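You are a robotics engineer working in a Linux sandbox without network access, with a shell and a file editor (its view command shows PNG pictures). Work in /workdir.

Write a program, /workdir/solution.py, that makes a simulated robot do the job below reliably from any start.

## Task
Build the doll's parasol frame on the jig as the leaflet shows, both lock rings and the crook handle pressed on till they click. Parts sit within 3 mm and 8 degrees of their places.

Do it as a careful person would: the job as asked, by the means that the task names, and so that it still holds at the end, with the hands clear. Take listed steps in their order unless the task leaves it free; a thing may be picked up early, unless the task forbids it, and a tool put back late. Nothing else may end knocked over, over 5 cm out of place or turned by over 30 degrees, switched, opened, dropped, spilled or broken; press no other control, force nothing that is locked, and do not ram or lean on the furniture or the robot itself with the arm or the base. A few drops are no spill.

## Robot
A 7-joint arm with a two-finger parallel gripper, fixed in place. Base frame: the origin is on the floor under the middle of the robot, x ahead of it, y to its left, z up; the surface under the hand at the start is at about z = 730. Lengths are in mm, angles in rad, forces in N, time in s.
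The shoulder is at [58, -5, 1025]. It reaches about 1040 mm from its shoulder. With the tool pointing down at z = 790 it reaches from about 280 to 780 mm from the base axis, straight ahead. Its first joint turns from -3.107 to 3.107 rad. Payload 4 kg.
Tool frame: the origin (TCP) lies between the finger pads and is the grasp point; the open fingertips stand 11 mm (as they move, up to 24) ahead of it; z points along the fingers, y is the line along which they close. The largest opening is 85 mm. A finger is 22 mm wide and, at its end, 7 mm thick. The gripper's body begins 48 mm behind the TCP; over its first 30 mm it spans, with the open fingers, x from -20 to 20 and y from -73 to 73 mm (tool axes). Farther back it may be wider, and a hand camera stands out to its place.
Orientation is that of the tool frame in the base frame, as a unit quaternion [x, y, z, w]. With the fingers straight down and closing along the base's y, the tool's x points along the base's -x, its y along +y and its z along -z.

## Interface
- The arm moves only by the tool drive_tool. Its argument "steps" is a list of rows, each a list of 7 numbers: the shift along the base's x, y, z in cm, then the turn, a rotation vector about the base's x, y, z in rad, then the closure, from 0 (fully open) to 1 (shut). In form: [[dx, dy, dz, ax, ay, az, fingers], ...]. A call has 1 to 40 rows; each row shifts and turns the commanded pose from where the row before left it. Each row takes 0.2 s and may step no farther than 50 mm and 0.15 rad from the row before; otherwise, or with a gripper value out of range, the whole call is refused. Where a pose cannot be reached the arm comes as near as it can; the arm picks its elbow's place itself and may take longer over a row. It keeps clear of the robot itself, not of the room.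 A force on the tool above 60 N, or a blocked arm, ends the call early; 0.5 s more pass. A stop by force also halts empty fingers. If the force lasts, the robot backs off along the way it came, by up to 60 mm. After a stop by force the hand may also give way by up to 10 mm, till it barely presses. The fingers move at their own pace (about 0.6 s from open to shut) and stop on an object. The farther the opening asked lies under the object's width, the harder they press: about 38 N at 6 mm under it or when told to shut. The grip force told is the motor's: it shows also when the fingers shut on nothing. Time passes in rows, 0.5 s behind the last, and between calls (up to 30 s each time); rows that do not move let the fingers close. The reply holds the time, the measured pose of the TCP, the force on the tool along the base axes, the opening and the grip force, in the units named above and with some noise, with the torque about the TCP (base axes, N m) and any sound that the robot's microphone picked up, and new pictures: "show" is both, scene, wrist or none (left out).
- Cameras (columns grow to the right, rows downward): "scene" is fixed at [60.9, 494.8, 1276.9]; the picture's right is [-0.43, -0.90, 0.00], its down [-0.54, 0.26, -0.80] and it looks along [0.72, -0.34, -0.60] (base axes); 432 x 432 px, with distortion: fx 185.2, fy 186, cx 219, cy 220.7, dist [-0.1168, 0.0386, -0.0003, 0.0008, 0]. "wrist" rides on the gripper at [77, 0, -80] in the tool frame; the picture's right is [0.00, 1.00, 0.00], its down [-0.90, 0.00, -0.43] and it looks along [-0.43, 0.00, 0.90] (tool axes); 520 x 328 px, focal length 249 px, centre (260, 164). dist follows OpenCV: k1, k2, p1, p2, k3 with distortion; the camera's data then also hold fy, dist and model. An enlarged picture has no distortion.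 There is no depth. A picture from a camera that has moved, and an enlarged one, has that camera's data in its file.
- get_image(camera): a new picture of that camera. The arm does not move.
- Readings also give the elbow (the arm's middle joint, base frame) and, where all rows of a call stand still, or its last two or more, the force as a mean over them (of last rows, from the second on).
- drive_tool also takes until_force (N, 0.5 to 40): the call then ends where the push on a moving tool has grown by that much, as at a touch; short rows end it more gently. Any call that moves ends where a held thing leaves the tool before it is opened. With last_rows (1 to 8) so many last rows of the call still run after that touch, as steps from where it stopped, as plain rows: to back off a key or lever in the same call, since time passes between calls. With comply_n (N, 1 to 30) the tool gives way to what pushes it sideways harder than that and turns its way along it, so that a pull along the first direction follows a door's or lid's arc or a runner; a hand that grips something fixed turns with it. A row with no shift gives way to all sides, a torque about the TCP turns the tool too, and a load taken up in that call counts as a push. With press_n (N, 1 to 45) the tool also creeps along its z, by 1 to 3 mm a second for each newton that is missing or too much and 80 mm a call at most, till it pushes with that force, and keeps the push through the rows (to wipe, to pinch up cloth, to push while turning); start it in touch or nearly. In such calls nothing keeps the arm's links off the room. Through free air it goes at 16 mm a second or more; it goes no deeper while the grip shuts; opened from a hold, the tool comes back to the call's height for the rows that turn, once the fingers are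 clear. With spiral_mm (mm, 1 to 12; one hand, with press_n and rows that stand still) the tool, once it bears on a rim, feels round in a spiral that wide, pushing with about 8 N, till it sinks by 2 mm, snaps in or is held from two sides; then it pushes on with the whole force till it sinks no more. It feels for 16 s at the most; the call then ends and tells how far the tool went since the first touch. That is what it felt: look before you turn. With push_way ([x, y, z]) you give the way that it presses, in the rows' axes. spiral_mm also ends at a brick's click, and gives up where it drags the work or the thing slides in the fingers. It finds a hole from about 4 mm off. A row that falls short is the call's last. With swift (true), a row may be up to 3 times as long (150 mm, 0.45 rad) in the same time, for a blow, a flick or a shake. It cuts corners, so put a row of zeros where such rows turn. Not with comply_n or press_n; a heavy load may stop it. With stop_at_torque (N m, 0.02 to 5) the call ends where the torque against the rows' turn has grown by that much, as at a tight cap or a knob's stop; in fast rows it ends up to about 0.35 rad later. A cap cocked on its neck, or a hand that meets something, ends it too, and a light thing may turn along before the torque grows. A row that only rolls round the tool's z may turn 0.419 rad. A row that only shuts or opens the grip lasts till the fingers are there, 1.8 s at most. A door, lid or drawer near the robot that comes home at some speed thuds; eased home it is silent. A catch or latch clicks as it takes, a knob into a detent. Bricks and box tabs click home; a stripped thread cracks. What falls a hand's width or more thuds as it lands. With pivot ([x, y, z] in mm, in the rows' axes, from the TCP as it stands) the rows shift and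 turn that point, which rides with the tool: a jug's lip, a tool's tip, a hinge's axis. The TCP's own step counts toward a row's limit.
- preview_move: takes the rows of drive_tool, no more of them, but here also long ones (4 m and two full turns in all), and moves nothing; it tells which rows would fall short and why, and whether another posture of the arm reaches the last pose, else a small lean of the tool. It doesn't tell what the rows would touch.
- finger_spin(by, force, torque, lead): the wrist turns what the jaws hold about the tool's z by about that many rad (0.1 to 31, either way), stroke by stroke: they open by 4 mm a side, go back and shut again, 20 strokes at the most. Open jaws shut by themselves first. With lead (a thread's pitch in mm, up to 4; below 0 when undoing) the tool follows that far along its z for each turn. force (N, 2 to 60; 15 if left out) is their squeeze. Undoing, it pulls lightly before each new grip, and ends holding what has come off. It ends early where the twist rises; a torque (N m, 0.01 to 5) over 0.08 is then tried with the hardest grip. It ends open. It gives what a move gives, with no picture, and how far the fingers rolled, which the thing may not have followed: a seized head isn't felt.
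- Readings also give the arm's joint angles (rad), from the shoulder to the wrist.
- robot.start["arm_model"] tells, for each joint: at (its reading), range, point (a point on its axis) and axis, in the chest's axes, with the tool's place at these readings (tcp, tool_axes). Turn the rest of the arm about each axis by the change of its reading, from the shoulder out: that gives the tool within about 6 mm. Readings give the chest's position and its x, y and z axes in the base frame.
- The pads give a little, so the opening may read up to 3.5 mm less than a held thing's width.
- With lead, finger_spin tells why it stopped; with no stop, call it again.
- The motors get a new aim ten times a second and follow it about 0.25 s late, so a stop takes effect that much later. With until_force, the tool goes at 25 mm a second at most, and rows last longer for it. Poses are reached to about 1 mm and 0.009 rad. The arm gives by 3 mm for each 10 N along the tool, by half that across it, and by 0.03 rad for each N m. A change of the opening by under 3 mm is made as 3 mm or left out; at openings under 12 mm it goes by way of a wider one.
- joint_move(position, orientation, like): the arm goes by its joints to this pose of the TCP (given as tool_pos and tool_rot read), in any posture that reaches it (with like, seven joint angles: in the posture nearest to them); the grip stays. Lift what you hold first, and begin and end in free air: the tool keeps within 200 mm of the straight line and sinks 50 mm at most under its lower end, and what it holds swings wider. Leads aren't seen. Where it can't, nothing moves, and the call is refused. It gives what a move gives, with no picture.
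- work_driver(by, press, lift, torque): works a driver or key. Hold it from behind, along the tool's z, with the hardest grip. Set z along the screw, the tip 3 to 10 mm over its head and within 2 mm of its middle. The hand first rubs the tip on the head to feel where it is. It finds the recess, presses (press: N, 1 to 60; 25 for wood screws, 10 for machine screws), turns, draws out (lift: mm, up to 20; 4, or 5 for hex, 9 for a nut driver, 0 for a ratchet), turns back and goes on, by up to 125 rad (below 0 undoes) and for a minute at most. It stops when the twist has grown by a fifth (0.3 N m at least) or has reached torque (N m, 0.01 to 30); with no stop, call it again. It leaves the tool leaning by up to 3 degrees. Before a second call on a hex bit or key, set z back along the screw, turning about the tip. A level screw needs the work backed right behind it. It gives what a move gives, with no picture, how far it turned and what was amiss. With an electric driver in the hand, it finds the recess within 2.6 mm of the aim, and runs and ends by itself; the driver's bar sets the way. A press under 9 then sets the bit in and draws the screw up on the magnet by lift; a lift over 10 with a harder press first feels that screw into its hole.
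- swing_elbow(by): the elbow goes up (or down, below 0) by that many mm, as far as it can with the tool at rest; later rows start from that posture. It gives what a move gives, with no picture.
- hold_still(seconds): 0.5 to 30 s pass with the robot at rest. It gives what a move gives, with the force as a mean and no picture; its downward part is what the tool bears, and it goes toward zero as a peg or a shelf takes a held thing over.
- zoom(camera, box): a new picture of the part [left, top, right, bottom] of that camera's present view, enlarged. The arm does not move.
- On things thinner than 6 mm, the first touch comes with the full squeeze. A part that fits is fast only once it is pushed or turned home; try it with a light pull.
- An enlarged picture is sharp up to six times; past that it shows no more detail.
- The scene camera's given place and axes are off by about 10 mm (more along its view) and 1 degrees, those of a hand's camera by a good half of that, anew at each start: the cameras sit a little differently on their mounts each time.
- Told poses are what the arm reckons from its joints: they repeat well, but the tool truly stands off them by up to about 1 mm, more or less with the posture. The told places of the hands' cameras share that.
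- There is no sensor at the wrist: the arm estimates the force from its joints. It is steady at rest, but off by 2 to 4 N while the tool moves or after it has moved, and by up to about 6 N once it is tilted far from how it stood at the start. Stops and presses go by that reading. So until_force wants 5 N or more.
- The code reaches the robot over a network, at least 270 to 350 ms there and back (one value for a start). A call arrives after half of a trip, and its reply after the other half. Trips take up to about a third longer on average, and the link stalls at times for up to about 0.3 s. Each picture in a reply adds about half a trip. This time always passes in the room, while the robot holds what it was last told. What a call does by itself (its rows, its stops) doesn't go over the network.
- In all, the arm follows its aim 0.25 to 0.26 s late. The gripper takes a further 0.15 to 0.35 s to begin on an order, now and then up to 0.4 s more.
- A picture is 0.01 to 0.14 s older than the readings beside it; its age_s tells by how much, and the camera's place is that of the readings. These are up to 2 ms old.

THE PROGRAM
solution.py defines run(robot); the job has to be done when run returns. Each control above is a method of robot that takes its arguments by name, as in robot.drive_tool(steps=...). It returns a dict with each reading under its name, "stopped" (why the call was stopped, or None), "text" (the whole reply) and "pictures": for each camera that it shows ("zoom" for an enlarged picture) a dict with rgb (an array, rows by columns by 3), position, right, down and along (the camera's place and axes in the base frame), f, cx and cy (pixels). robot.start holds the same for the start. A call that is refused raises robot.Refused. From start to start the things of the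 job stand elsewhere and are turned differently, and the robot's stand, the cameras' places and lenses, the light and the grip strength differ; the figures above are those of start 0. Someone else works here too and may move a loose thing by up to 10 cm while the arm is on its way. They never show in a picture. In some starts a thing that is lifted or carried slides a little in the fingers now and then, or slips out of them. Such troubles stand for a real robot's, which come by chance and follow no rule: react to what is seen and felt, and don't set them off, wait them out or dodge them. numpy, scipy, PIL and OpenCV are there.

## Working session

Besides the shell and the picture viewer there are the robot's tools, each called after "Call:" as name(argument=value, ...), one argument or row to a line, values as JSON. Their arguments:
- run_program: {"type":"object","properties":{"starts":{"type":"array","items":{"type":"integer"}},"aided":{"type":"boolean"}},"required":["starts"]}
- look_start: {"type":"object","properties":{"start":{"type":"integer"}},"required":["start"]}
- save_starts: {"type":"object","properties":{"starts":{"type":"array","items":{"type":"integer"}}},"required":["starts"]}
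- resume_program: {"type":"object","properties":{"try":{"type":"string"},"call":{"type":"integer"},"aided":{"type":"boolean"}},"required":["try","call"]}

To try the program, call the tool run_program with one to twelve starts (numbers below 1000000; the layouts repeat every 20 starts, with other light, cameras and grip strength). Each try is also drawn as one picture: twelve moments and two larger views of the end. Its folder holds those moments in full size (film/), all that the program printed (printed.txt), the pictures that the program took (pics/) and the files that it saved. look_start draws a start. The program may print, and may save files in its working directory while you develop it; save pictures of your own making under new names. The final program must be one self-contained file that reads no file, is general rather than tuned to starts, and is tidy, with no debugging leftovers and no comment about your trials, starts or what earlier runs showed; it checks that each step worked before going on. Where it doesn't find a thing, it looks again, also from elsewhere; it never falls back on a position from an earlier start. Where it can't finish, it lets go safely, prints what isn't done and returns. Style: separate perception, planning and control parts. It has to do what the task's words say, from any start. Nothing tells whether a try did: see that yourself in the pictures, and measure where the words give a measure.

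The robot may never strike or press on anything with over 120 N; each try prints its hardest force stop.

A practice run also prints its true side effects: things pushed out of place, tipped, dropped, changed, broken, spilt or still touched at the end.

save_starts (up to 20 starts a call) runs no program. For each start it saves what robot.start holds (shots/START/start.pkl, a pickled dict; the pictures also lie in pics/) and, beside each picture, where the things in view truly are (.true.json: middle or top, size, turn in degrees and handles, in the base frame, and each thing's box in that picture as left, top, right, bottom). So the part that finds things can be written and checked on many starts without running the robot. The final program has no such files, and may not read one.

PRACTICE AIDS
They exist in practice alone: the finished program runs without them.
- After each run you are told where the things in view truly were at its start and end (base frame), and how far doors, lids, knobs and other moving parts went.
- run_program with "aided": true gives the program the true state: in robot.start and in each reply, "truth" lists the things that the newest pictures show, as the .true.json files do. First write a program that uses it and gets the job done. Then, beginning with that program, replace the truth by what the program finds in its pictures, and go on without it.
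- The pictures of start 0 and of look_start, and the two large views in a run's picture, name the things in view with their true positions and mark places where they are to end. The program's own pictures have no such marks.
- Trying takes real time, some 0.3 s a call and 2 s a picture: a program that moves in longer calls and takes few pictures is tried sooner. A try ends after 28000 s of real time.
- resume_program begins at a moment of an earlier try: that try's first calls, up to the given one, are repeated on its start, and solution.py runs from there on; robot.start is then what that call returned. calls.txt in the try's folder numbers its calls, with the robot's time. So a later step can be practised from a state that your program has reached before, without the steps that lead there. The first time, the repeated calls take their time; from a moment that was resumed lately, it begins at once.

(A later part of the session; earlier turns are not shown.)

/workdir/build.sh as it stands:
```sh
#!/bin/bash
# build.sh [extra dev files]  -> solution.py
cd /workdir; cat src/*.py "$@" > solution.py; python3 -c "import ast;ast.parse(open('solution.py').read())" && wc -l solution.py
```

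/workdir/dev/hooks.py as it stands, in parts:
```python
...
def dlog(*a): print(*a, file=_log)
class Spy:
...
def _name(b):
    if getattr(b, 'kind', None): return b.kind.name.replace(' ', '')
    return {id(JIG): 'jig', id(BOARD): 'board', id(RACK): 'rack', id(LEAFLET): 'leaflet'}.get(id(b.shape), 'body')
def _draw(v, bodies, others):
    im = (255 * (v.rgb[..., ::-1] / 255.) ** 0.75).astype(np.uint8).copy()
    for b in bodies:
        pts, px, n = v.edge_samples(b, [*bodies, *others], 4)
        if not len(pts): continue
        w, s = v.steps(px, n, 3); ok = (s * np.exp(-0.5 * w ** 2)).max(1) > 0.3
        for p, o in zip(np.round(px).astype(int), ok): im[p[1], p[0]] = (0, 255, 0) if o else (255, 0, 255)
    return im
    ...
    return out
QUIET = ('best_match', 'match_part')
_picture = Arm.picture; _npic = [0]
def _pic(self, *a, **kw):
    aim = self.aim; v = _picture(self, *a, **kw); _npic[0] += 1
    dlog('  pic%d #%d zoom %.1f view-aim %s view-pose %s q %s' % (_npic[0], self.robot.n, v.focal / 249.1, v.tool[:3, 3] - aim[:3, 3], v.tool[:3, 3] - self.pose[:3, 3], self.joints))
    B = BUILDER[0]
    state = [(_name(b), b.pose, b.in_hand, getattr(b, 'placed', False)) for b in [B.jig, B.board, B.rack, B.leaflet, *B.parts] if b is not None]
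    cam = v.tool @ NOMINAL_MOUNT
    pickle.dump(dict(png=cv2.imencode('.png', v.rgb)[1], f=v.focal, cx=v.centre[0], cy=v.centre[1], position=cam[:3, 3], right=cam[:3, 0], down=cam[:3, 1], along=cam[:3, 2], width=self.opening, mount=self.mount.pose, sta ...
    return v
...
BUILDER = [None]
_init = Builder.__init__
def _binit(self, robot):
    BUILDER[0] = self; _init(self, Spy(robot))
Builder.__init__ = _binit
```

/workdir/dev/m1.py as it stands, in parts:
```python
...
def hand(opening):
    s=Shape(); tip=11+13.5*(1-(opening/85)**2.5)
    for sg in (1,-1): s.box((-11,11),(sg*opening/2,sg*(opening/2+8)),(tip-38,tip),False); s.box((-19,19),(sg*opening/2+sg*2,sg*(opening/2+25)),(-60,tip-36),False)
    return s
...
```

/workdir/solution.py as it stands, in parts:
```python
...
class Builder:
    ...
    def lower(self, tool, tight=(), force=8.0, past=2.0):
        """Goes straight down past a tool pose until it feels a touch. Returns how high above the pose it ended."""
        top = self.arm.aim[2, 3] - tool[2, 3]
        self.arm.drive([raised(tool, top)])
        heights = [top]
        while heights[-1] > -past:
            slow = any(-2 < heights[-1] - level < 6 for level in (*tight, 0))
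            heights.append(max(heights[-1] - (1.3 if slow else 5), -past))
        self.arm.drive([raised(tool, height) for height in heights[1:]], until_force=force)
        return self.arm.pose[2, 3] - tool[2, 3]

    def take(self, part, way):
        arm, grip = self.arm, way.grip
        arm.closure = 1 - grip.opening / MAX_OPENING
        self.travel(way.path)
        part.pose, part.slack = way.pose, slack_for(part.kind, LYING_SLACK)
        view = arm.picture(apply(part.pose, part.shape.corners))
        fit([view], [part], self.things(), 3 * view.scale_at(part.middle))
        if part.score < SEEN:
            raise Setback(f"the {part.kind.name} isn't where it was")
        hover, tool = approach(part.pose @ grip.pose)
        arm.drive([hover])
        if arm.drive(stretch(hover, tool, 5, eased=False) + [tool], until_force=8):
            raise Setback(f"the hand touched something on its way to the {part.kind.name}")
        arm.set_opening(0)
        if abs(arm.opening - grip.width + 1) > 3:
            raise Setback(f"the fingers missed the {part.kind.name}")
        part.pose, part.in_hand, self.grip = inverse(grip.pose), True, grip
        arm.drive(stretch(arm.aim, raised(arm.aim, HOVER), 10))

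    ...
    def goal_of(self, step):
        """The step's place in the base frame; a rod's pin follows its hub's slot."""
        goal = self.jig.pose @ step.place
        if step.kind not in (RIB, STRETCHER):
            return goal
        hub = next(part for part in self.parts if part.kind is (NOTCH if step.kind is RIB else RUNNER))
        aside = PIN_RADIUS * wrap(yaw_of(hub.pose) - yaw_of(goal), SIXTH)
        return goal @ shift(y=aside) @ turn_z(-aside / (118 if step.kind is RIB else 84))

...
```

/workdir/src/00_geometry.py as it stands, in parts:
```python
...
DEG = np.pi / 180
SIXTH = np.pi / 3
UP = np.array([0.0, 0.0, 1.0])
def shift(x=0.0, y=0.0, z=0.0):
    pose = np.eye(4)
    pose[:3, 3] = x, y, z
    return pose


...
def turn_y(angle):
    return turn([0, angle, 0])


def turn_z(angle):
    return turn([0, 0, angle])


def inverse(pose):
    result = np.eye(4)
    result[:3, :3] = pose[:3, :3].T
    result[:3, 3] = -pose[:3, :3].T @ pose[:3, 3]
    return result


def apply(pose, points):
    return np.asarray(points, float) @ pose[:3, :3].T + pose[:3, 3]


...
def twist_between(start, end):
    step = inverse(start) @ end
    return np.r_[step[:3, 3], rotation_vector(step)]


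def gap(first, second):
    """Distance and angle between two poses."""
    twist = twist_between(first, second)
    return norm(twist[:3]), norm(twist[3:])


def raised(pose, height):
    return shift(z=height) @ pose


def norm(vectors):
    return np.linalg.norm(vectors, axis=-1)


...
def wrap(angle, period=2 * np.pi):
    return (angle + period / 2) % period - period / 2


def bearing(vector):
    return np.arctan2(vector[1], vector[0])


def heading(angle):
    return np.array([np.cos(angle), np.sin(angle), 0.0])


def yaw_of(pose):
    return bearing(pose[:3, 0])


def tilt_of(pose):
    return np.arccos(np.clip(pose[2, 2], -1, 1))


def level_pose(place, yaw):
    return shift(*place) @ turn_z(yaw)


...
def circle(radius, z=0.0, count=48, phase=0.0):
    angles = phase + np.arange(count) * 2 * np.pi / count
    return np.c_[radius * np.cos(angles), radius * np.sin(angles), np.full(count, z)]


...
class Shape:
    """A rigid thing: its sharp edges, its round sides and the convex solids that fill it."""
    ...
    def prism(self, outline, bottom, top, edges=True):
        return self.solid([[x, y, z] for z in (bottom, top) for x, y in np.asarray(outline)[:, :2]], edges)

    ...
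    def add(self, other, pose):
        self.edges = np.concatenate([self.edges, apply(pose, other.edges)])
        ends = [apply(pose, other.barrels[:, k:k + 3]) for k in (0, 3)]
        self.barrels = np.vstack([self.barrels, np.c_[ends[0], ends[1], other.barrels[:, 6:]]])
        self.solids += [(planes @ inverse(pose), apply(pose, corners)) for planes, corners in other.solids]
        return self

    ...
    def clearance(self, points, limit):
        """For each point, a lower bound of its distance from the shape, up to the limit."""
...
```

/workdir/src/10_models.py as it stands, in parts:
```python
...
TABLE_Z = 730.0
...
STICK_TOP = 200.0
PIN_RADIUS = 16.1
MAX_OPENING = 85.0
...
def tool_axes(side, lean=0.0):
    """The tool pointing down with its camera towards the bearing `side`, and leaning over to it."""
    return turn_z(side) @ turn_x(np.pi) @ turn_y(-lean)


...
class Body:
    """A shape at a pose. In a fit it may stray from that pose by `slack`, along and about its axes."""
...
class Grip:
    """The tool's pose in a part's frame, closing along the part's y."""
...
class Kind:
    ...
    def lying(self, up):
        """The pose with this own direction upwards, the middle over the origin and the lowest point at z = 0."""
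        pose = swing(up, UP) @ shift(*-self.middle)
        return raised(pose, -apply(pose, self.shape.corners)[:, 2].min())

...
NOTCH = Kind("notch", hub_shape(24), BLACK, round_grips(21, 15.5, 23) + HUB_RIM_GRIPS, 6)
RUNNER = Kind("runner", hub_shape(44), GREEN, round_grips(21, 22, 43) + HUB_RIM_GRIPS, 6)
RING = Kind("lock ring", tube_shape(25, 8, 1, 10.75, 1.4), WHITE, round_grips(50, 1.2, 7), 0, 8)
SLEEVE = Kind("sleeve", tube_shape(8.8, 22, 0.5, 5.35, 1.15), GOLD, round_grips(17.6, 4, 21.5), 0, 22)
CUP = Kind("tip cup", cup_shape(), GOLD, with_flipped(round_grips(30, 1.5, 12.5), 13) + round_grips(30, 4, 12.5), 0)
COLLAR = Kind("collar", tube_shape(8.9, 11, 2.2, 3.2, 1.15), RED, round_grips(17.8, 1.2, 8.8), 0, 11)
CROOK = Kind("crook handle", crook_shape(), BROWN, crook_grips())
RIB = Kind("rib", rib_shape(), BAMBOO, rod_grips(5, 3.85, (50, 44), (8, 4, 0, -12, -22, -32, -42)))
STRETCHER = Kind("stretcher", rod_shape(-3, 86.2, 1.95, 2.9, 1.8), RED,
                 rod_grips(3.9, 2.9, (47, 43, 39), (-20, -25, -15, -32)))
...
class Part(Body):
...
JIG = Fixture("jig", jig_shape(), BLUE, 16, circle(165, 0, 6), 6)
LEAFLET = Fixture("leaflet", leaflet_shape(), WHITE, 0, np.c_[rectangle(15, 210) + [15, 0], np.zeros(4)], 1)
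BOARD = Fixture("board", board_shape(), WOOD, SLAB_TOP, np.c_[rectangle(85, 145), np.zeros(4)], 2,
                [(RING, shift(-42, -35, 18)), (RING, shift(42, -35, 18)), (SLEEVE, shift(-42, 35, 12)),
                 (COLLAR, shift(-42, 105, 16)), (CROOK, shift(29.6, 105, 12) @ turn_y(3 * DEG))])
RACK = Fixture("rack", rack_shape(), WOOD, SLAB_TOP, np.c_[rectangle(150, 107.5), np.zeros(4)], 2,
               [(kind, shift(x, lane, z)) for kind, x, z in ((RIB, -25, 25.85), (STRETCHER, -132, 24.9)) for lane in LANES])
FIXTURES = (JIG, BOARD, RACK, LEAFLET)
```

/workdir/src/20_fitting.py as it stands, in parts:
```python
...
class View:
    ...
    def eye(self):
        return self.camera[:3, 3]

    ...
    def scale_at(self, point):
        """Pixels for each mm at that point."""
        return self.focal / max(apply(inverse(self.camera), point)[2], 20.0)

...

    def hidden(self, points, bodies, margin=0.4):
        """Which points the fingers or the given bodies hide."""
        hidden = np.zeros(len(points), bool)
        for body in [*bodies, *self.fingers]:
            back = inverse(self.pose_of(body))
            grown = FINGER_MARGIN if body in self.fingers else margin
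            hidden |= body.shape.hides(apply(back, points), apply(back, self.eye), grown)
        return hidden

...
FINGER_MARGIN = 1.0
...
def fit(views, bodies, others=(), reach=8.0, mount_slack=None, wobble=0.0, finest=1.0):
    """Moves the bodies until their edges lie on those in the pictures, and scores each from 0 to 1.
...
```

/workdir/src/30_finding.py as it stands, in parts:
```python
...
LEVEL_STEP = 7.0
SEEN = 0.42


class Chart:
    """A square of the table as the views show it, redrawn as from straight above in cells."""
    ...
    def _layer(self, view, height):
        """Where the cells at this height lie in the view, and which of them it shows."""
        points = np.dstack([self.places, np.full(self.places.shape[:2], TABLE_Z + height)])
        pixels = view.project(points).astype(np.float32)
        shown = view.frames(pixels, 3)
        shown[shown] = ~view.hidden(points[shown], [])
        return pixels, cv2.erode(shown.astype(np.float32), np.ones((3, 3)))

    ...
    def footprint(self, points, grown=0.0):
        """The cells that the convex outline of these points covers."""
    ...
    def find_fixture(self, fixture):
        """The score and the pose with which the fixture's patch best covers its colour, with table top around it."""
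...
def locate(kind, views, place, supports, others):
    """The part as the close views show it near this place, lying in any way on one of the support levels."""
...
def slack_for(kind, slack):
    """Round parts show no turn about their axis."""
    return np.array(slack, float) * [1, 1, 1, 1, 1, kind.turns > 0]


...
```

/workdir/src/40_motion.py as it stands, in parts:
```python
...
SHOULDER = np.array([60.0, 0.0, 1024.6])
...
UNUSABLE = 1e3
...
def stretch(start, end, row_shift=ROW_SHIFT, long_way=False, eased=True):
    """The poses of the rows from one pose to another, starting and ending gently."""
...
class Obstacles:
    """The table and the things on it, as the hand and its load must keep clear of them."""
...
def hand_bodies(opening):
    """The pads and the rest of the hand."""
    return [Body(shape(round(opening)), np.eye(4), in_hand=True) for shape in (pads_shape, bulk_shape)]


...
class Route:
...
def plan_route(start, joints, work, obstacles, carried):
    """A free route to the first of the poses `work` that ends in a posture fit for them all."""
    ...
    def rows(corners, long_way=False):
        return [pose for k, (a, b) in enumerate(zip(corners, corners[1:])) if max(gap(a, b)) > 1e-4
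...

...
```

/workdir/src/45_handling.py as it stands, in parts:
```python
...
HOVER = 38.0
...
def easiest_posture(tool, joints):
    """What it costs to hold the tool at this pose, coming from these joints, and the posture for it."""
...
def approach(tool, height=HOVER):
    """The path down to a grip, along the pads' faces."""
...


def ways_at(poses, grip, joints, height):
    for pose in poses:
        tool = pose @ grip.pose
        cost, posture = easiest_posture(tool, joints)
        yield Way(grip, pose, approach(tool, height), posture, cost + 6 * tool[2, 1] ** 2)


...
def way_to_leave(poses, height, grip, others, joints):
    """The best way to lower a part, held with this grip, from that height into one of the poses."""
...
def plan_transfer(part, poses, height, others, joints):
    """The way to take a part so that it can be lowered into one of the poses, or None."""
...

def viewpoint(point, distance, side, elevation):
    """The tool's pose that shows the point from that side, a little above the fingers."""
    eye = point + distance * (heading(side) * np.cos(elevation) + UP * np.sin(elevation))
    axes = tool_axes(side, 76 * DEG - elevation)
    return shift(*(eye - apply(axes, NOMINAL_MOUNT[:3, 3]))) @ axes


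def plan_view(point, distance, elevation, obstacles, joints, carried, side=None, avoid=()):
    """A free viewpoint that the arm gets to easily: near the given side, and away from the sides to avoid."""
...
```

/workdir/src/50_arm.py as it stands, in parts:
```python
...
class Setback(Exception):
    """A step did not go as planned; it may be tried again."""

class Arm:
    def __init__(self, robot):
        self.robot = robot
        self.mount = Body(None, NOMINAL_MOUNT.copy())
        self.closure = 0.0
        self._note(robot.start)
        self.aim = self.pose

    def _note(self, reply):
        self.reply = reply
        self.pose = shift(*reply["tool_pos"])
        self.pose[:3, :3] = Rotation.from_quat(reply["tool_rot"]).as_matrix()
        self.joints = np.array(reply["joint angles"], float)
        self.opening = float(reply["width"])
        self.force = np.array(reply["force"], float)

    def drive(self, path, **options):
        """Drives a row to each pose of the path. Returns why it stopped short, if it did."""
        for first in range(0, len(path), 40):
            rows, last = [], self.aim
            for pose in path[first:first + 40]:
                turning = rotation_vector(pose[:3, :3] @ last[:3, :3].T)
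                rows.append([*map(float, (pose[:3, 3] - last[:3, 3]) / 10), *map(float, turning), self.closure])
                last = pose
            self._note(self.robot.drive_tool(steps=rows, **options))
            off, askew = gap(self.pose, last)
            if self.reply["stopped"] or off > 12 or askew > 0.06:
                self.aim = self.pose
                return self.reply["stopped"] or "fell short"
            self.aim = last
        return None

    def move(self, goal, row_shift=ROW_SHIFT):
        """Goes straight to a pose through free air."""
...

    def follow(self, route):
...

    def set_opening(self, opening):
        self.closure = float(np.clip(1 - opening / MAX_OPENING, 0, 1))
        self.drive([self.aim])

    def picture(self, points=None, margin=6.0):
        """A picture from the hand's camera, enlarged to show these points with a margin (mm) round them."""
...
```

View /workdir/dev/s.png

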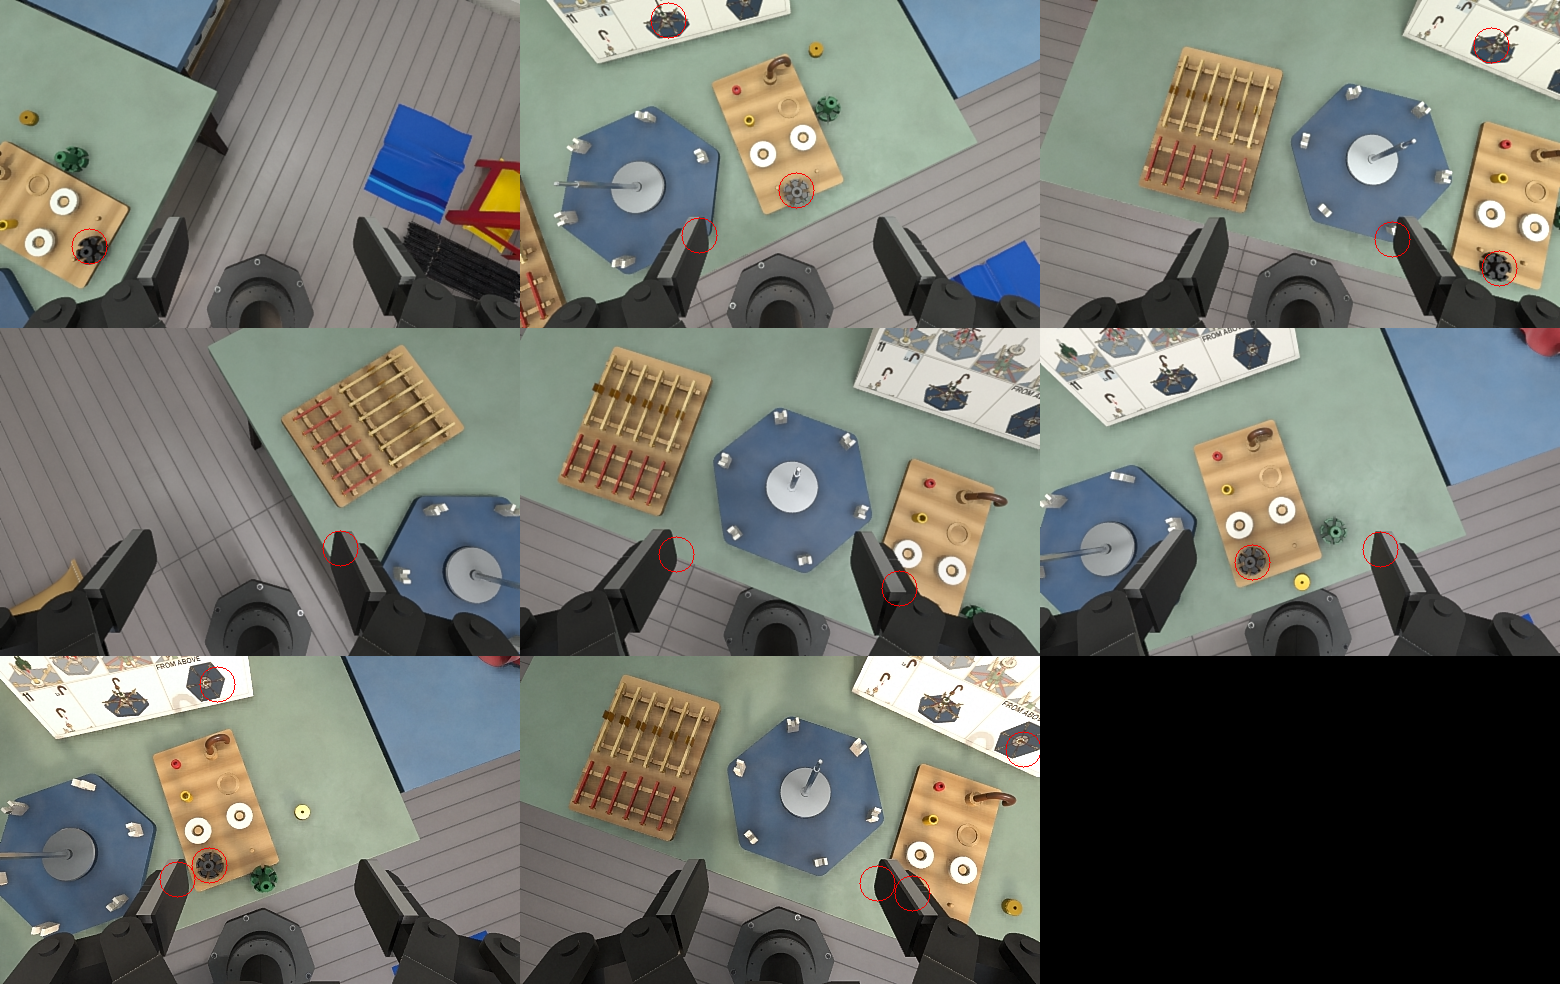

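```bash
cd /workdir && python3 - <<'E'
s=open('src/20_fitting.py').read()
s=s.replace('''    def hidden(self, points, bodies, margin=0.4):
        """Which points the fingers or the given bodies hide."""''','''    def hidden(self, points, bodies, margin=0.4):
        """Which points the fingers or the given bodies, grown by the margin, hide."""''')
s=s.replace("grown = FINGER_MARGIN if body in self.fingers else margin","grown = max(margin, FINGER_MARGIN * (body in self.fingers) or margin)")
s=s.replace("grown = max(margin, FINGER_MARGIN * (body in self.fingers) or margin)","grown = max(margin, FINGER_MARGIN) if body in self.fingers else margin")
open('src/20_fitting.py','w').write(s)
s=open('src/30_finding.py').read()
s=s.replace("~view.hidden(points[shown], [])","~view.hidden(points[shown], [], 4.0)")
open('src/30_finding.py','w').write(s)
E
cat > src/55_scout.py <<'E'


# ======================================================================================
# Control: looking round
# ======================================================================================

KIT = {NOTCH: 1, RUNNER: 1, CUP: 1, RING: 2, SLEEVE: 1, COLLAR: 1, CROOK: 1, RIB: 6, STRETCHER: 6}


class Scout:
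    """Moves the hand's camera about, and keeps what is known of the things."""

    def __init__(self, arm):
        self.arm = arm
        self.fixtures, self.parts = {}, []
        self.chart = None

    @property
    def held(self):
        return next((part for part in self.parts if part.in_hand), None)

    @property
    def jig(self):
        return self.fixtures[JIG]

    def things(self, without=None):
        return [body for body in [*self.fixtures.values(), *self.parts] if body is not without and not body.in_hand]

    def carried(self):
        opening = self.arm.opening if self.held else max(self.arm.opening, self.arm.asked_opening)
        return hand_bodies(opening) + [self.held] * (self.held is not None)

    def travel(self, work):
        """Goes round all known things to the first of these tool poses, in a posture fit for them all."""
        route = plan_route(self.arm.aim, self.arm.joints, work, Obstacles(self.things()), self.carried())
        if route is None:
            raise Setback("there is no free route")
        self.arm.follow(route)

    def look(self, points, distance, elevation, side=None, avoid=(), margin=6.0):
        """Goes to see the points from a free viewpoint."""
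        points = np.atleast_2d(points)
        middle = (points.min(0) + points.max(0)) / 2
        pose = plan_view(middle, distance, elevation, Obstacles(self.things()), self.arm.joints, self.carried(), side, avoid)
        if pose is None:
            raise Setback("there is no free viewpoint")
        self.travel([pose])
        return self.arm.picture(points, margin)

    def look_round(self, points, distance, elevations, margin=6.0):
        """Views of the points from different sides."""
        views, middle = [], np.atleast_2d(points).mean(0)
        for elevation in elevations:
            taken = [bearing(view.eye - middle) for view in views]
            views.append(self.look(points, distance, elevation * DEG, avoid=taken, margin=margin))
        return views

    def overview(self, attempt):
        """Charts the table from a fan of high viewpoints; each attempt has other ones."""
        if not self.held:
            self.arm.ask_opening(MAX_OPENING)
        wider, radius = 15 * (attempt % 4), (500, 440, 540)[attempt % 3]
        sides = np.arange(-35 - wider, 116 + wider, 30) * DEG
        if self.chart is not None and JIG in self.fixtures:
            table = self.chart.places[self.chart.table > 0]
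            sides = [side for side in sides if norm(table - 600 * heading(side)[:2]).min() < 60]
        if bearing(self.arm.aim[:3, 3]) > np.mean(sides):
            sides = sides[::-1]
        views = []
        for side in sides:
            self.travel([shift(*(radius * heading(side) + (TABLE_Z + 420) * UP)) @ tool_axes(side, -37 * DEG)])
            views.append(self.arm.picture())
        self.chart = Chart(views, np.array([300.0, 200.0]), 850, 5)

    def survey(self):
        """Finds the fixtures and all parts."""
        for attempt in range(4):
            self.overview(attempt)
            found = {fixture: self.chart.find_fixture(fixture) for fixture in FIXTURES}
            found = {fixture: Body(fixture.shape, pose) for fixture, (score, pose) in found.items() if score > 0.45}
            if len(found) == len(FIXTURES) or (attempt and {JIG, BOARD, RACK} <= set(found)):
                break
        else:
            raise Impasse("the jig, the board or the rack is nowhere to be seen")
        self.fixtures = found
        self.calibrate()
        for fixture in (BOARD, RACK):
            self.measure(fixture, fixture.holds)
            self.parts += [Part(kind.shape, found[fixture].pose @ place, kind=kind) for kind, place in fixture.holds]
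        if LEAFLET in found:
            found[LEAFLET].slack = (12, 20, 0, 0, 0, 0.04)
            fit(self.chart.views, [found[LEAFLET]], reach=10)
        self.jig.pose = self.jig.pose @ turn_z(SIXTH * round(wrap(yaw_of(found[BOARD].pose) - yaw_of(self.jig.pose)) / SIXTH))
        self.find_missing(fresh=True)

    def calibrate(self):
        """Finds the jig's exact pose, and how the camera truly sits on the hand."""
        self.jig.slack, mount_slack = (6, 6, 0, 0, 0, 0.04), [5, 5, 5, 0.01, 0.01, 0.01]
        fit(self.chart.views, [self.jig], reach=7, mount_slack=mount_slack, wobble=0.4)
        centre = apply(self.jig.pose, [0, 0, 110])
        views = [self.look(centre, distance, elevation * DEG, bearing(centre) + turned, margin=200)
                 for turned, distance, elevation in ((-2, 200, 52), (-0.9, 290, 62), (0.4, 190, 72), (1.9, 200, 48))]
        fit(views, [self.jig], reach=10, mount_slack=mount_slack, wobble=0.4)
        if self.jig.score < SEEN:
            raise Setback("the jig doesn't look as it should")
        self.chart = Chart(self.chart.views + views, np.array([300.0, 200.0]), 850, 5)

    def measure(self, fixture, load):
        """Finds the exact pose of the board or the rack, and which way round it stands with its load of parts."""
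        body = self.fixtures[fixture]
        slab = Body(Shape().prism(fixture.patch, 0, fixture.level), body.pose, (6, 6, 0, 0, 0, 0.04))
        fit(self.chart.views, [slab], self.things(body), 6)
        loaded = Body(Shape().add(fixture.shape, np.eye(4)), slab.pose, (2, 2, 0, 0, 0, 0.01))
        for kind, place in load:
            loaded.shape.add(kind.shape, place)
        view = self.look(apply(slab.pose, fixture.patch), 330, 80 * DEG, margin=50)
        best_fit([view], loaded, [slab.pose, slab.pose @ turn_z(np.pi)], self.things(body), 4)
        body.pose = loaded.pose
        self.chart.views.append(view)

    def missing(self):
        return [kind for kind, count in KIT.items() for _ in range(count - sum(part.kind is kind for part in self.parts))]

    def find_missing(self, near=None, fresh=False):
        """Finds the parts whose places aren't known, the likelier near a given place."""
        for attempt in range(4):
            if not self.missing():
                return
            if attempt or not fresh:
                self.overview(attempt)
            for kind in self.missing():
                spots = self.chart.spots(kind, self.parts + [self.fixtures[f] for f in self.fixtures if f is LEAFLET])
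                if near is not None:
                    spots.sort(key=lambda spot: -spot[0] / (1 + (norm(spot[1][:2] - near[:2]) / 250) ** 2))
                any(self.identify(kind, place) for _, place in spots[:2 + attempt])

    def identify(self, kind, place):
        """Looks closely at a place; if a part of this kind lies there, it is added to the known ones."""
        try:
            views = self.look_round(place, 150 + 1.5 * kind.radius, (72, 68), 1.3 * kind.radius + 22)
        except Setback:
            return False
        under = [body for body in self.things() if body.shape.clearance(apply(inverse(body.pose), [place]), 60)[0] < 30]
        part = locate(kind, views, place, (0, 14, 27) if under else (0,), self.things())
        if part.score < FOUND or any(norm(part.middle - other.middle) < 6 for other in self.parts):
            return False
        self.parts.append(part)
        return True
E
cat > src/60_job.py <<'E'


# ======================================================================================
# Control: taking and placing parts
# ======================================================================================

LYING_SLACK = (2, 2, 0.5, 0.01, 0.01, 0.08)
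HELD_SLACK = (0.5, 0.3, 0.5, 0.006, 0.015, 0.01)
SLID_SLACK = (4, 0.5, 4, 0.01, 0.15, 0.02)
SEATED_SLACK = (1, 1, 1.5, 0.02, 0.02, 0.06)
LOCAL_SLACK = (0.5, 0.5, 0.3, 0, 0, 0)


@dataclass(eq=False)
class Step:
    """A part's place on the jig: how high above it the part is lined up, at which heights its way down
    gets tight, and the force with which it must be pressed home."""
    kind: Kind
    place: np.ndarray
    height: float
    tight: tuple = ()
    press: float = 0.0


class Builder(Scout):
    """Takes the parts and puts them in their places."""

    def __init__(self, arm):
        super().__init__(arm)
        self.grip = None
        self.done = {}

    def lose(self, part, reason):
        """Forgets where the part is."""
        self.last_seen = apply(self.arm.pose @ part.pose if part.in_hand else part.pose, part.kind.middle)
        self.parts.remove(part)
        return Setback(f"the {part.kind.name} {reason}")

    def lower(self, tool, tight=(), force=8.0, past=2.0):
        """Goes straight down past a tool pose until it feels a touch. Returns how high above the pose it ended."""
        heights = [self.arm.aim[2, 3] - tool[2, 3]]
        self.arm.move(raised(tool, heights[0]), 10)
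        while heights[-1] > -past:
            slow = any(-2 < heights[-1] - level < 6 for level in (*tight, 0))
            heights.append(max(heights[-1] - (1.3 if slow else 5), -past))
        self.arm.drive([raised(tool, height) for height in heights[1:]], until_force=force)
        self.check_hold()
        return self.arm.pose[2, 3] - tool[2, 3]

    def check_hold(self):
        if self.held and self.arm.opening < max(self.grip.width - 4, 0.55 * self.grip.width):
            raise self.lose(self.held, "slipped out of the fingers")

    def take(self, part, way):
        arm, grip = self.arm, way.grip
        arm.ask_opening(grip.opening)
        self.travel(way.path)
        part.pose, part.slack = way.pose, slack_for(part.kind, LYING_SLACK)
        view = arm.picture(apply(part.pose, part.shape.corners))
        fit([view], [part], self.things(), 3 * view.scale_at(part.middle))
        if part.score < SEEN:
            raise self.lose(part, "isn't where it was")
        hover, tool = approach(part.pose @ grip.pose)
        arm.move(hover, 10)
        if arm.drive(stretch(hover, tool, 5, eased=False) + [tool], until_force=8):
            raise self.lose(part, "or something near it was in the fingers' way")
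        arm.set_opening(0)
        if abs(arm.opening - grip.width + 1) > min(3, 0.45 * grip.width):
            arm.set_opening(grip.opening)
            raise self.lose(part, "was missed by the fingers")
        part.pose, part.in_hand, self.grip = inverse(grip.pose), True, grip
        arm.move(raised(arm.aim, HOVER), 10)

    def sight(self, marks=()):
        """Measures how the part sits in the hand. Returns how far the jig now seems to stand off its known pose."""
        part, kind = self.held, self.held.kind
        view = self.arm.picture(np.vstack([apply(self.arm.aim @ part.pose, part.shape.corners), *marks]), 4)
        scale, spin = view.scale_at(view.tool[:3, 3]), [0, 0, 0, 0, 0, 0.1 * (kind.turns > 1)]
        slid = Body(part.shape, part.pose, slack_for(kind, SLID_SLACK) + spin, True)
        starts = [shift(x, 0, z) @ part.pose for x, z in ((0, 0), (4, 0), (-4, 0), (0, 5), (0, -4))]
        best_fit([view], slid, starts, self.things(), 2.5 * scale)
        jig = Body(JIG.shape, self.jig.pose, LOCAL_SLACK)
        part.slack = slack_for(kind, HELD_SLACK) + spin
        fit([view], [part], self.things(), 0.8 * scale)
        if slid.score > part.score + 0.05:
            part.pose = slid.pose
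        fit([view], [part, jig], self.things(self.jig), 1.2 * scale)
        return jig.pose @ inverse(self.jig.pose)

    def way_down(self, poses, height):
        """How to lower the held part, as it now sits in the hand, into one of the poses."""
        grip = Grip(inverse(self.held.pose), self.grip.width, 0)
        return way_to_leave(poses, height, grip, Obstacles(self.things()), self.arm.joints)

    def release(self, tool, pose):
        """Opens the fingers at this tool pose, where the part has the given pose, and draws them off."""
        part = self.held
        self.arm.move(tool, 5)
        self.arm.set_opening(self.grip.opening)
        part.pose, part.in_hand = pose, False
        self.arm.move(approach(tool)[0], 15)

    def put(self, step):
        """Puts the held part in its place."""
        arm, part, goal = self.arm, self.held, self.goal_of(step)
        marks = circle(140, 40, 6) if step.kind in (RIB, STRETCHER) else circle(6, STICK_TOP - 12, 4)
        for _ in range(4):
            way = self.way_down([goal @ twin for twin in part.kind.twins], step.height)
            if way is None:
                break
            self.travel(way.path)
            offset = self.sight([apply(self.jig.pose, marks)])
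            tool = offset @ way.pose @ inverse(part.pose)
            off, askew = gap(tool, way.path[1])
            if off > 3 or askew > 3 * DEG:
                continue
            arm.sounds.clear()
            above = self.lower(tool, step.tight, step.press or 8.0, 2 + step.press / 3)
            if above < 2:
                self.release(tool, way.pose)
                return self.check_place(part, step, offset)
            arm.move(raised(tool, step.height), 10)
        self.set_down()
        raise Setback(f"the {part.kind.name} wouldn't go into its place")

    def check_place(self, part, step, offset):
        view = self.arm.picture(apply(part.pose, part.shape.corners))
        seen = Body(part.shape, offset @ part.pose, slack_for(part.kind, SEATED_SLACK))
        fit([view], [seen], self.things(part), 2 * view.scale_at(part.middle))
        if seen.score < SEEN:
            raise self.lose(part, "didn't stay in its place")
        if part.kind.turns > 1:
            part.pose = part.pose @ turn_z(wrap(yaw_of(seen.pose) - yaw_of(part.pose)))
        part.placed, self.done[step] = True, part

    def resting_places(self, part):
        """Sets of poses in which a part may be set down for a new grip, the more useful ones first."""
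        kind = part.kind
        if kind in (RIB, STRETCHER):
            lanes = [self.fixtures[RACK].pose @ place for held, place in RACK.holds if held is kind]
            free = [lane for lane in lanes if all(gap(lane, other.pose)[0] > 20 for other in self.things(part))]
            return [[lane] for lane in sorted(free, key=lambda lane: norm(lane[:2, 3] - SHOULDER[:2]))[:3]]
        spots = free_spots(self.chart, self.things(part), apply(self.jig.pose, [0, 0, 0]))
        yaws = np.arange(0, 360, 15 if kind.turns == 1 else 30) * DEG
        return [[level_pose(spot, yaw) @ kind.lying(up) @ twin for yaw in yaws for twin in kind.twins]
                for up in (UP, heading(0), heading(SIXTH / 2)) for spot in spots]

    def set_down(self, places=None):
        """Sets the held part down where it can be taken anew."""
        for poses in places or self.resting_places(self.held):
            way = self.way_down(poses, 25)
            if way:
                self.travel(way.path)
                self.sight()
                tool = way.pose @ inverse(self.held.pose)
                above = self.lower(tool)
                return self.release(raised(tool, above + 0.5) if above > 1.5 else tool, way.pose)
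        raise Impasse(f"the {self.held.kind.name} can't be set down")

    def goal_of(self, step):
        """The step's place in the base frame; a rod's pin follows its hub's slot."""
        goal = self.jig.pose @ step.place
        if step.kind not in (RIB, STRETCHER):
            return goal
        hub = next(part for part in self.parts if part.kind is (NOTCH if step.kind is RIB else RUNNER))
        aside = PIN_RADIUS * wrap(yaw_of(hub.pose) - yaw_of(goal), SIXTH)
        return goal @ shift(y=aside) @ turn_z(-aside / (118 if step.kind is RIB else 84))

    def fetch(self, step):
        """Takes a part for the step with a grip that lets it be put in its place, by way of other grips if need be."""
        goals = [self.goal_of(step) @ twin for twin in step.kind.twins]
        for _ in range(4):
            loose = sorted((part for part in self.parts if part.kind is step.kind and not part.placed),
                           key=lambda part: norm(part.middle[:2] - SHOULDER[:2]))
            if not loose:
                raise Setback(f"no {step.kind.name} is to be seen")
            part = loose[0]
            others = Obstacles(self.things(part))
            way = plan_transfer(part, goals, step.height, others, self.arm.joints)
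            if way:
                return self.take(part, way)
            for poses in self.resting_places(part):
                way = plan_transfer(part, poses, 25, others, self.arm.joints)
                if way:
                    self.take(part, way)
                    self.set_down([poses])
                    break
            else:
                raise self.lose(part, "lies where it can't be gripped")
        raise Setback(f"no good grip on the {step.kind.name} was found")

    def recover(self):
        """Gets clear after a setback, and finds what has gone missing."""
        try:
            self.check_hold()
        except Setback:
            pass
        self.arm.move(raised(self.arm.aim, 30), 10)
        if not self.held:
            self.find_missing(self.last_seen)

    def build(self, step):
        for attempt in range(6):
            try:
                if attempt:
                    self.recover()
                if not self.held:
                    self.fetch(step)
                return self.put(step)
            except Setback as setback:
                reason = setback
                print(f"Setback: {reason}")
        raise Impasse(reason)


# ======================================================================================
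# The job
# ======================================================================================

def on_stick(kind, z, tight=(), press=0.0, gap_above=7.0):
    return Step(kind, shift(z=z), STICK_TOP + gap_above - z, tuple(level - z for level in tight), press)


def spokes(kind, z, slope):
    return [Step(kind, turn_z(k * SIXTH) @ shift(PIN_RADIUS, 0, z) @ turn_y(slope), 22.0, (7,)) for k in range(6)]


LEAFLET_STEPS = [
    on_stick(NOTCH, 34, (200, 170)),
    *spokes(RIB, 44.5, 0.3 * DEG),
    on_stick(RING, 48.5, (58,), 30),
    on_stick(SLEEVE, 58, (200, 170)),
    on_stick(RUNNER, 80, (200, 170)),
    *spokes(STRETCHER, 90.5, 28 * DEG),
    on_stick(RING, 94.5, (124,), 30),
    on_stick(CUP, 160, (190,)),
    on_stick(COLLAR, 173, (200,), gap_above=14),
    on_stick(CROOK, 184, (200,), 30, 20),
]


def run(robot):
    builder = Builder(Arm(robot))
    try:
        builder.survey()
        for step in LEAFLET_STEPS:
            builder.build(step)
        builder.arm.move(raised(builder.arm.aim, 60))
    except (Impasse, Setback) as reason:
        print(f"Stopped: {reason}")
    left = [step.kind.name for step in LEAFLET_STEPS if step not in builder.done]
    print("Not done: " + ", ".join(left) if left else "The frame is built.")
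E
python3 - <<'E'
s=open('/workdir/src/50_arm.py').read()
s=s.replace('''class Arm:
    def __init__(self, robot):''','''class Impasse(Exception):
    """The job can't go on."""


class Arm:
    def __init__(self, robot):''')
s=s.replace("        self.closure = 0.0\n","        self.asked_opening = MAX_OPENING\n        self.sounds = []\n")
s=s.replace("*map(float, turning), self.closure])","*map(float, turning), closure])")
s=s.replace('''        for first in range(0, len(path), 40):''','''        closure = float(1 - self.asked_opening / MAX_OPENING)
        for first in range(0, len(path), 40):''')
s=s.replace('''    def set_opening(self, opening):
        self.closure = float(np.clip(1 - opening / MAX_OPENING, 0, 1))
''','''    def ask_opening(self, opening):
        """Has the fingers go to this opening during the next rows."""
        self.asked_opening = min(opening, MAX_OPENING)

    def set_opening(self, opening):
        self.ask_opening(opening)
''')
s=s.replace('''        self.force = np.array(reply["force"], float)
''','''        self.sounds += [line for line in reply.get("text", "").splitlines() if line.startswith("heard")]
''')
open('/workdir/src/50_arm.py','w').write(s)
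s=open('/workdir/src/45_handling.py').read()
s=s.replace('''def viewpoint(''','''def free_spots(chart, things, near, count=3):
    """Places on the bare table, well within reach and away from its edges and from all things."""
    bare = chart.table.copy()
    for body in things:
        bare &= ~chart.footprint(apply(body.pose, body.shape.corners))
    room = cv2.distanceTransform(bare, cv2.DIST_L2, 5) * chart.cell
    cost = np.abs(norm(chart.places - SHOULDER[:2]) - 500) + 0.15 * norm(chart.places - near[:2]) + 4 * np.maximum(90 - room, 0)
    cost[room < 45] = np.inf
    spots = []
    while len(spots) < count and np.isfinite(cost.min()):
        spots.append(np.r_[chart.places.reshape(-1, 2)[cost.argmin()], TABLE_Z])
        cost[norm(chart.places - spots[-1][:2]) < 80] = np.inf
    return spots


def viewpoint(''')
s=s.replace('''        tool = pose @ grip.pose
        cost, posture = easiest_posture(tool, joints)
''','''        tool = pose @ grip.pose
        cost, posture = easiest_posture(tool, joints) if abs(tool[2, 1]) < 0.6 else (UNUSABLE, joints)
''')
open('/workdir/src/45_handling.py','w').write(s)
s=open('/workdir/src/30_finding.py').read()
s=s.replace("SEEN = 0.42\n","SEEN, FOUND = 0.38, 0.48\n")
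open('/workdir/src/30_finding.py','w').write(s)
s=open('/workdir/src/60_job.py').read()
s=s.replace("        self.done = {}\n","        self.done = {}\n        self.last_seen = None\n")
open('/workdir/src/60_job.py','w').write(s)

s=open('/workdir/dev/hooks.py').read()
s=s.replace("    return {id(JIG): 'jig', id(BOARD): 'board', id(RACK): 'rack', id(LEAFLET): 'leaflet'}.get(id(b.shape), 'body')",
"    return {id(f.shape): f.name.replace(' ', '') for f in [*FIXTURES, *KIT]}.get(id(b.shape), 'body')")
s=s.replace("QUIET = ('best_match', 'match_part')","""QUIET = ('best_fit',)
_best_fit = best_fit
def best_fit(views, body, poses, others, reach):
    import sys
    caller = sys._getframe(1).f_code.co_name
    T = _best_fit(views, body, poses, others, reach); _nfit[0] += 1
    dlog('fit%d %s best %s%s score %.2f ev %.1f d %s mid %s tilt %.0f | %s' % (_nfit[0], caller, _name(body), '(held)' * body.in_hand, body.score, body.evidence, twist_between(poses[0], body.pose) * [1, 1, 1, 57.3, 57.3, 57.3], body.pose[:3, 3], tilt_of(body.pose) / DEG, ' '.join('%.2f/%.1f/%.0f' % (t.score, t.evidence, tilt_of(t.pose) / DEG) for t in T)))
    for k, v in enumerate(views): cv2.imwrite('f%03d%s_%s_%s.jpg' % (_nfit[0], 'abcdefghijklmnop'[k] if len(views) > 1 else '', caller, _name(body)), _draw(v, [body], [o for o in others if o is not body]), [1, 92])
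    return T""")
s=s.replace("[B.jig, B.board, B.rack, B.leaflet, *B.parts] if b is not None]","[*B.fixtures.values(), *B.parts]]")
s=s[:s.index('_init = Builder.__init__')]+'''_init = Builder.__init__
def _binit(self, arm):
    BUILDER[0] = self; arm.robot = Spy(arm.robot); _init(self, arm)
Builder.__init__ = _binit
def _wrap(cls, name, describe):
    f = getattr(cls, name)
    def g(self, *a, **kw):
        t = time.process_time(); dlog('>> %s %s' % (name, describe(self, *a, **kw)))
        try: r = f(self, *a, **kw)
        except (Setback, Impasse) as e:
            dlog('!! %s: %s' % (name, e)); raise
        if name == 'lower': dlog('<< lower ended %.1f %s' % (r, self.arm.sounds))
        if name == 'build': dlog('<< build cpu %.1f' % (time.process_time() - t))
        return r
    setattr(cls, name, g)
def _grip(g): return 'w %.0f lean %.0f cost %.1f' % (g.width, np.arccos(-g.pose[2, 2]) / DEG * np.sign(-g.pose[0, 2]), g.cost)
_wrap(Builder, 'build', lambda s, step: '========== %d %s' % (LEAFLET_STEPS.index(step), step.kind.name))
_wrap(Builder, 'take', lambda s, p, w: '%s at %s tilt %.0f %s waycost %.1f' % (p.kind.name, p.middle, tilt_of(p.pose) / DEG, _grip(w.grip), w.cost))
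for _n in ('put', 'lower', 'set_down', 'recover', 'overview', 'calibrate'): _wrap(Builder, _n, lambda s, *a, **k: '')
_wrap(Builder, 'identify', lambda s, k, p: '%s %s' % (k.name, p))
_print = print
def print(*a): dlog('PRINT', *a); _print(*a)
'''
open('/workdir/dev/hooks.py','w').write(s)
E
./build.sh dev/hooks.py
```

```text
1922 solution.py
```

Call:
run_program(
  starts=[10,4],
  aided=true,
)

```text
start 10: the program crashed; ended at 0 s after 0 calls; force stops 0; side effects: none; picture: runs/014_start10/film.png
truly, at the start (base frame, mm): short black notch middle [442.0, -73.0, 754.0], turned -90.0 degrees; yellow stop sleeve middle [582.0, -73.0, 753.0], turned -90.0 degrees; tall green runner middle [533.0, -241.0, 752.0], turned -85.0 degrees; gold tip cup middle [730.0, -117.0, 736.0], turned 156.0 degrees; red collar middle [652.0, -73.0, 751.0], turned -90.0 degrees; long bamboo rib middle [601.0, 573.0, 760.0], turned -7.0 degrees; red stretcher middle [463.0, 589.0, 755.0], turned -7.0 degrees; long bamboo rib middle [597.0, 540.0, 760.0], turned -7.0 degrees; red stretcher middle [460.0, 555.0, 755.0], turned -7.0 degrees; long bamboo rib middle [593.0, 506.0, 760.0], turned -7.0 degrees; red stretcher middle [456.0, 522.0, 755.0], turned -7.0 degrees; long bamboo rib middle [590.0, 472.0, 760.0], turned -7.0 degrees; red stretcher middle [452.0, 488.0, 755.0], turned -7.0 degrees; long bamboo rib middle [586.0, 438.0, 760.0], turned -7.0 degrees; red stretcher middle [448.0, 454.0, 755.0], turned -7.0 degrees; long bamboo rib middle [582.0, 405.0, 760.0], turned -7.0 degrees
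truly, at the end (base frame, mm): short black notch middle [442.0, -73.0, 754.0], turned -90.0 degrees; yellow stop sleeve middle [582.0, -73.0, 753.0], turned -90.0 degrees; tall green runner middle [533.0, -241.0, 752.0], turned -85.0 degrees; gold tip cup middle [730.0, -117.0, 736.0], turned 156.0 degrees; red collar middle [652.0, -73.0, 751.0], turned -90.0 degrees; long bamboo rib middle [601.0, 573.0, 760.0], turned -7.0 degrees; red stretcher middle [463.0, 589.0, 755.0], turned -7.0 degrees; long bamboo rib middle [597.0, 540.0, 760.0], turned -7.0 degrees; red stretcher middle [460.0, 555.0, 755.0], turned -7.0 degrees; long bamboo rib middle [593.0, 506.0, 760.0], turned -7.0 degrees; red stretcher middle [456.0, 522.0, 755.0], turned -7.0 degrees; long bamboo rib middle [590.0, 472.0, 760.0], turned -7.0 degrees; red stretcher middle [452.0, 488.0, 755.0], turned -7.0 degrees; long bamboo rib middle [586.0, 438.0, 760.0], turned -7.0 degrees; red stretcher middle [448.0, 454.0, 755.0], turned -7.0 degrees; long bamboo rib middle [582.0, 405.0, 760.0], turned -7.0 degrees
Traceback (most recent call last):
  File "solution.py", line 1828, in run
    builder.survey()
    ~~~~~~~~~~~~~~^^
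  File "solution.py", line 1512, in survey
    self.overview(attempt)
    ~~~~~~~~~~~~~^^^^^^^^^
  File "solution.py", line 1908, in g
    t = time.process_time(); dlog('>> %s %s' % (name, describe(self, *a, **kw)))
                             ~~~~^^^^^^^^^^^^^^^^^^^^^^^^^^^^^^^^^^^^^^^^^^^^^^^
  File "solution.py", line 1842, in dlog
    def dlog(*a): print(*a, file=_log)
                  ~~~~~^^^^^^^^^^^^^^^
TypeError: print() got an unexpected keyword argument 'file'

start 4: the program crashed; ended at 0 s after 0 calls; force stops 0; side effects: none; picture: runs/014_start4/film.png
truly, at the start (base frame, mm): short black notch middle [379.0, 105.0, 751.0], turned -1.0 degrees; yellow stop sleeve middle [499.0, 254.0, 753.0], turned -45.0 degrees; tall green runner middle [453.0, 26.0, 759.0], turned 12.0 degrees; gold tip cup middle [576.0, 49.0, 736.0], turned 81.0 degrees; red collar middle [548.0, 303.0, 751.0], turned -45.0 degrees; long bamboo rib middle [46.0, 734.0, 760.0], turned 56.0 degrees; red stretcher middle [-31.0, 619.0, 755.0], turned 56.0 degrees; long bamboo rib middle [75.0, 715.0, 760.0], turned 56.0 degrees; red stretcher middle [-3.0, 600.0, 755.0], turned 56.0 degrees; long bamboo rib middle [103.0, 696.0, 760.0], turned 56.0 degrees; red stretcher middle [25.0, 581.0, 755.0], turned 56.0 degrees; long bamboo rib middle [131.0, 677.0, 760.0], turned 56.0 degrees; red stretcher middle [53.0, 562.0, 755.0], turned 56.0 degrees; long bamboo rib middle [159.0, 658.0, 760.0], turned 56.0 degrees; red stretcher middle [81.0, 543.0, 755.0], turned 56.0 degrees; long bamboo rib middle [187.0, 639.0, 760.0], turned 56.0 degrees
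truly, at the end (base frame, mm): short black notch middle [379.0, 105.0, 751.0], turned -1.0 degrees; yellow stop sleeve middle [499.0, 254.0, 753.0], turned -45.0 degrees; tall green runner middle [453.0, 26.0, 759.0], turned 12.0 degrees; gold tip cup middle [576.0, 49.0, 736.0], turned 81.0 degrees; red collar middle [548.0, 303.0, 751.0], turned -45.0 degrees; long bamboo rib middle [46.0, 734.0, 760.0], turned 56.0 degrees; red stretcher middle [-31.0, 619.0, 755.0], turned 56.0 degrees; long bamboo rib middle [75.0, 715.0, 760.0], turned 56.0 degrees; red stretcher middle [-3.0, 600.0, 755.0], turned 56.0 degrees; long bamboo rib middle [103.0, 696.0, 760.0], turned 56.0 degrees; red stretcher middle [25.0, 581.0, 755.0], turned 56.0 degrees; long bamboo rib middle [131.0, 677.0, 760.0], turned 56.0 degrees; red stretcher middle [53.0, 562.0, 755.0], turned 56.0 degrees; long bamboo rib middle [159.0, 658.0, 760.0], turned 56.0 degrees; red stretcher middle [81.0, 543.0, 755.0], turned 56.0 degrees; long bamboo rib middle [187.0, 639.0, 760.0], turned 56.0 degrees
Traceback (most recent call last):
  File "solution.py", line 1828, in run
    builder.survey()
    ~~~~~~~~~~~~~~^^
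  File "solution.py", line 1512, in survey
    self.overview(attempt)
    ~~~~~~~~~~~~~^^^^^^^^^
  File "solution.py", line 1908, in g
    t = time.process_time(); dlog('>> %s %s' % (name, describe(self, *a, **kw)))
                             ~~~~^^^^^^^^^^^^^^^^^^^^^^^^^^^^^^^^^^^^^^^^^^^^^^^
  File "solution.py", line 1842, in dlog
    def dlog(*a): print(*a, file=_log)
                  ~~~~~^^^^^^^^^^^^^^^
TypeError: print() got an unexpected keyword argument 'file'
```

```bash
cd /workdir && sed -i "s/^def dlog(\*a): print(\*a, file=_log)/def dlog(*a): _log.write(' '.join(map(str, a)) + '\\\\n')/" dev/hooks.py && grep -n "def dlog" dev/hooks.py && ./build.sh dev/hooks.py; python3 -m pyflakes solution.py 2>&1 | head
```

```text
7:def dlog(*a): _log.write(' '.join(map(str, a)) + '\n')
1922 solution.py
python3.13: No module named pyflakes
```

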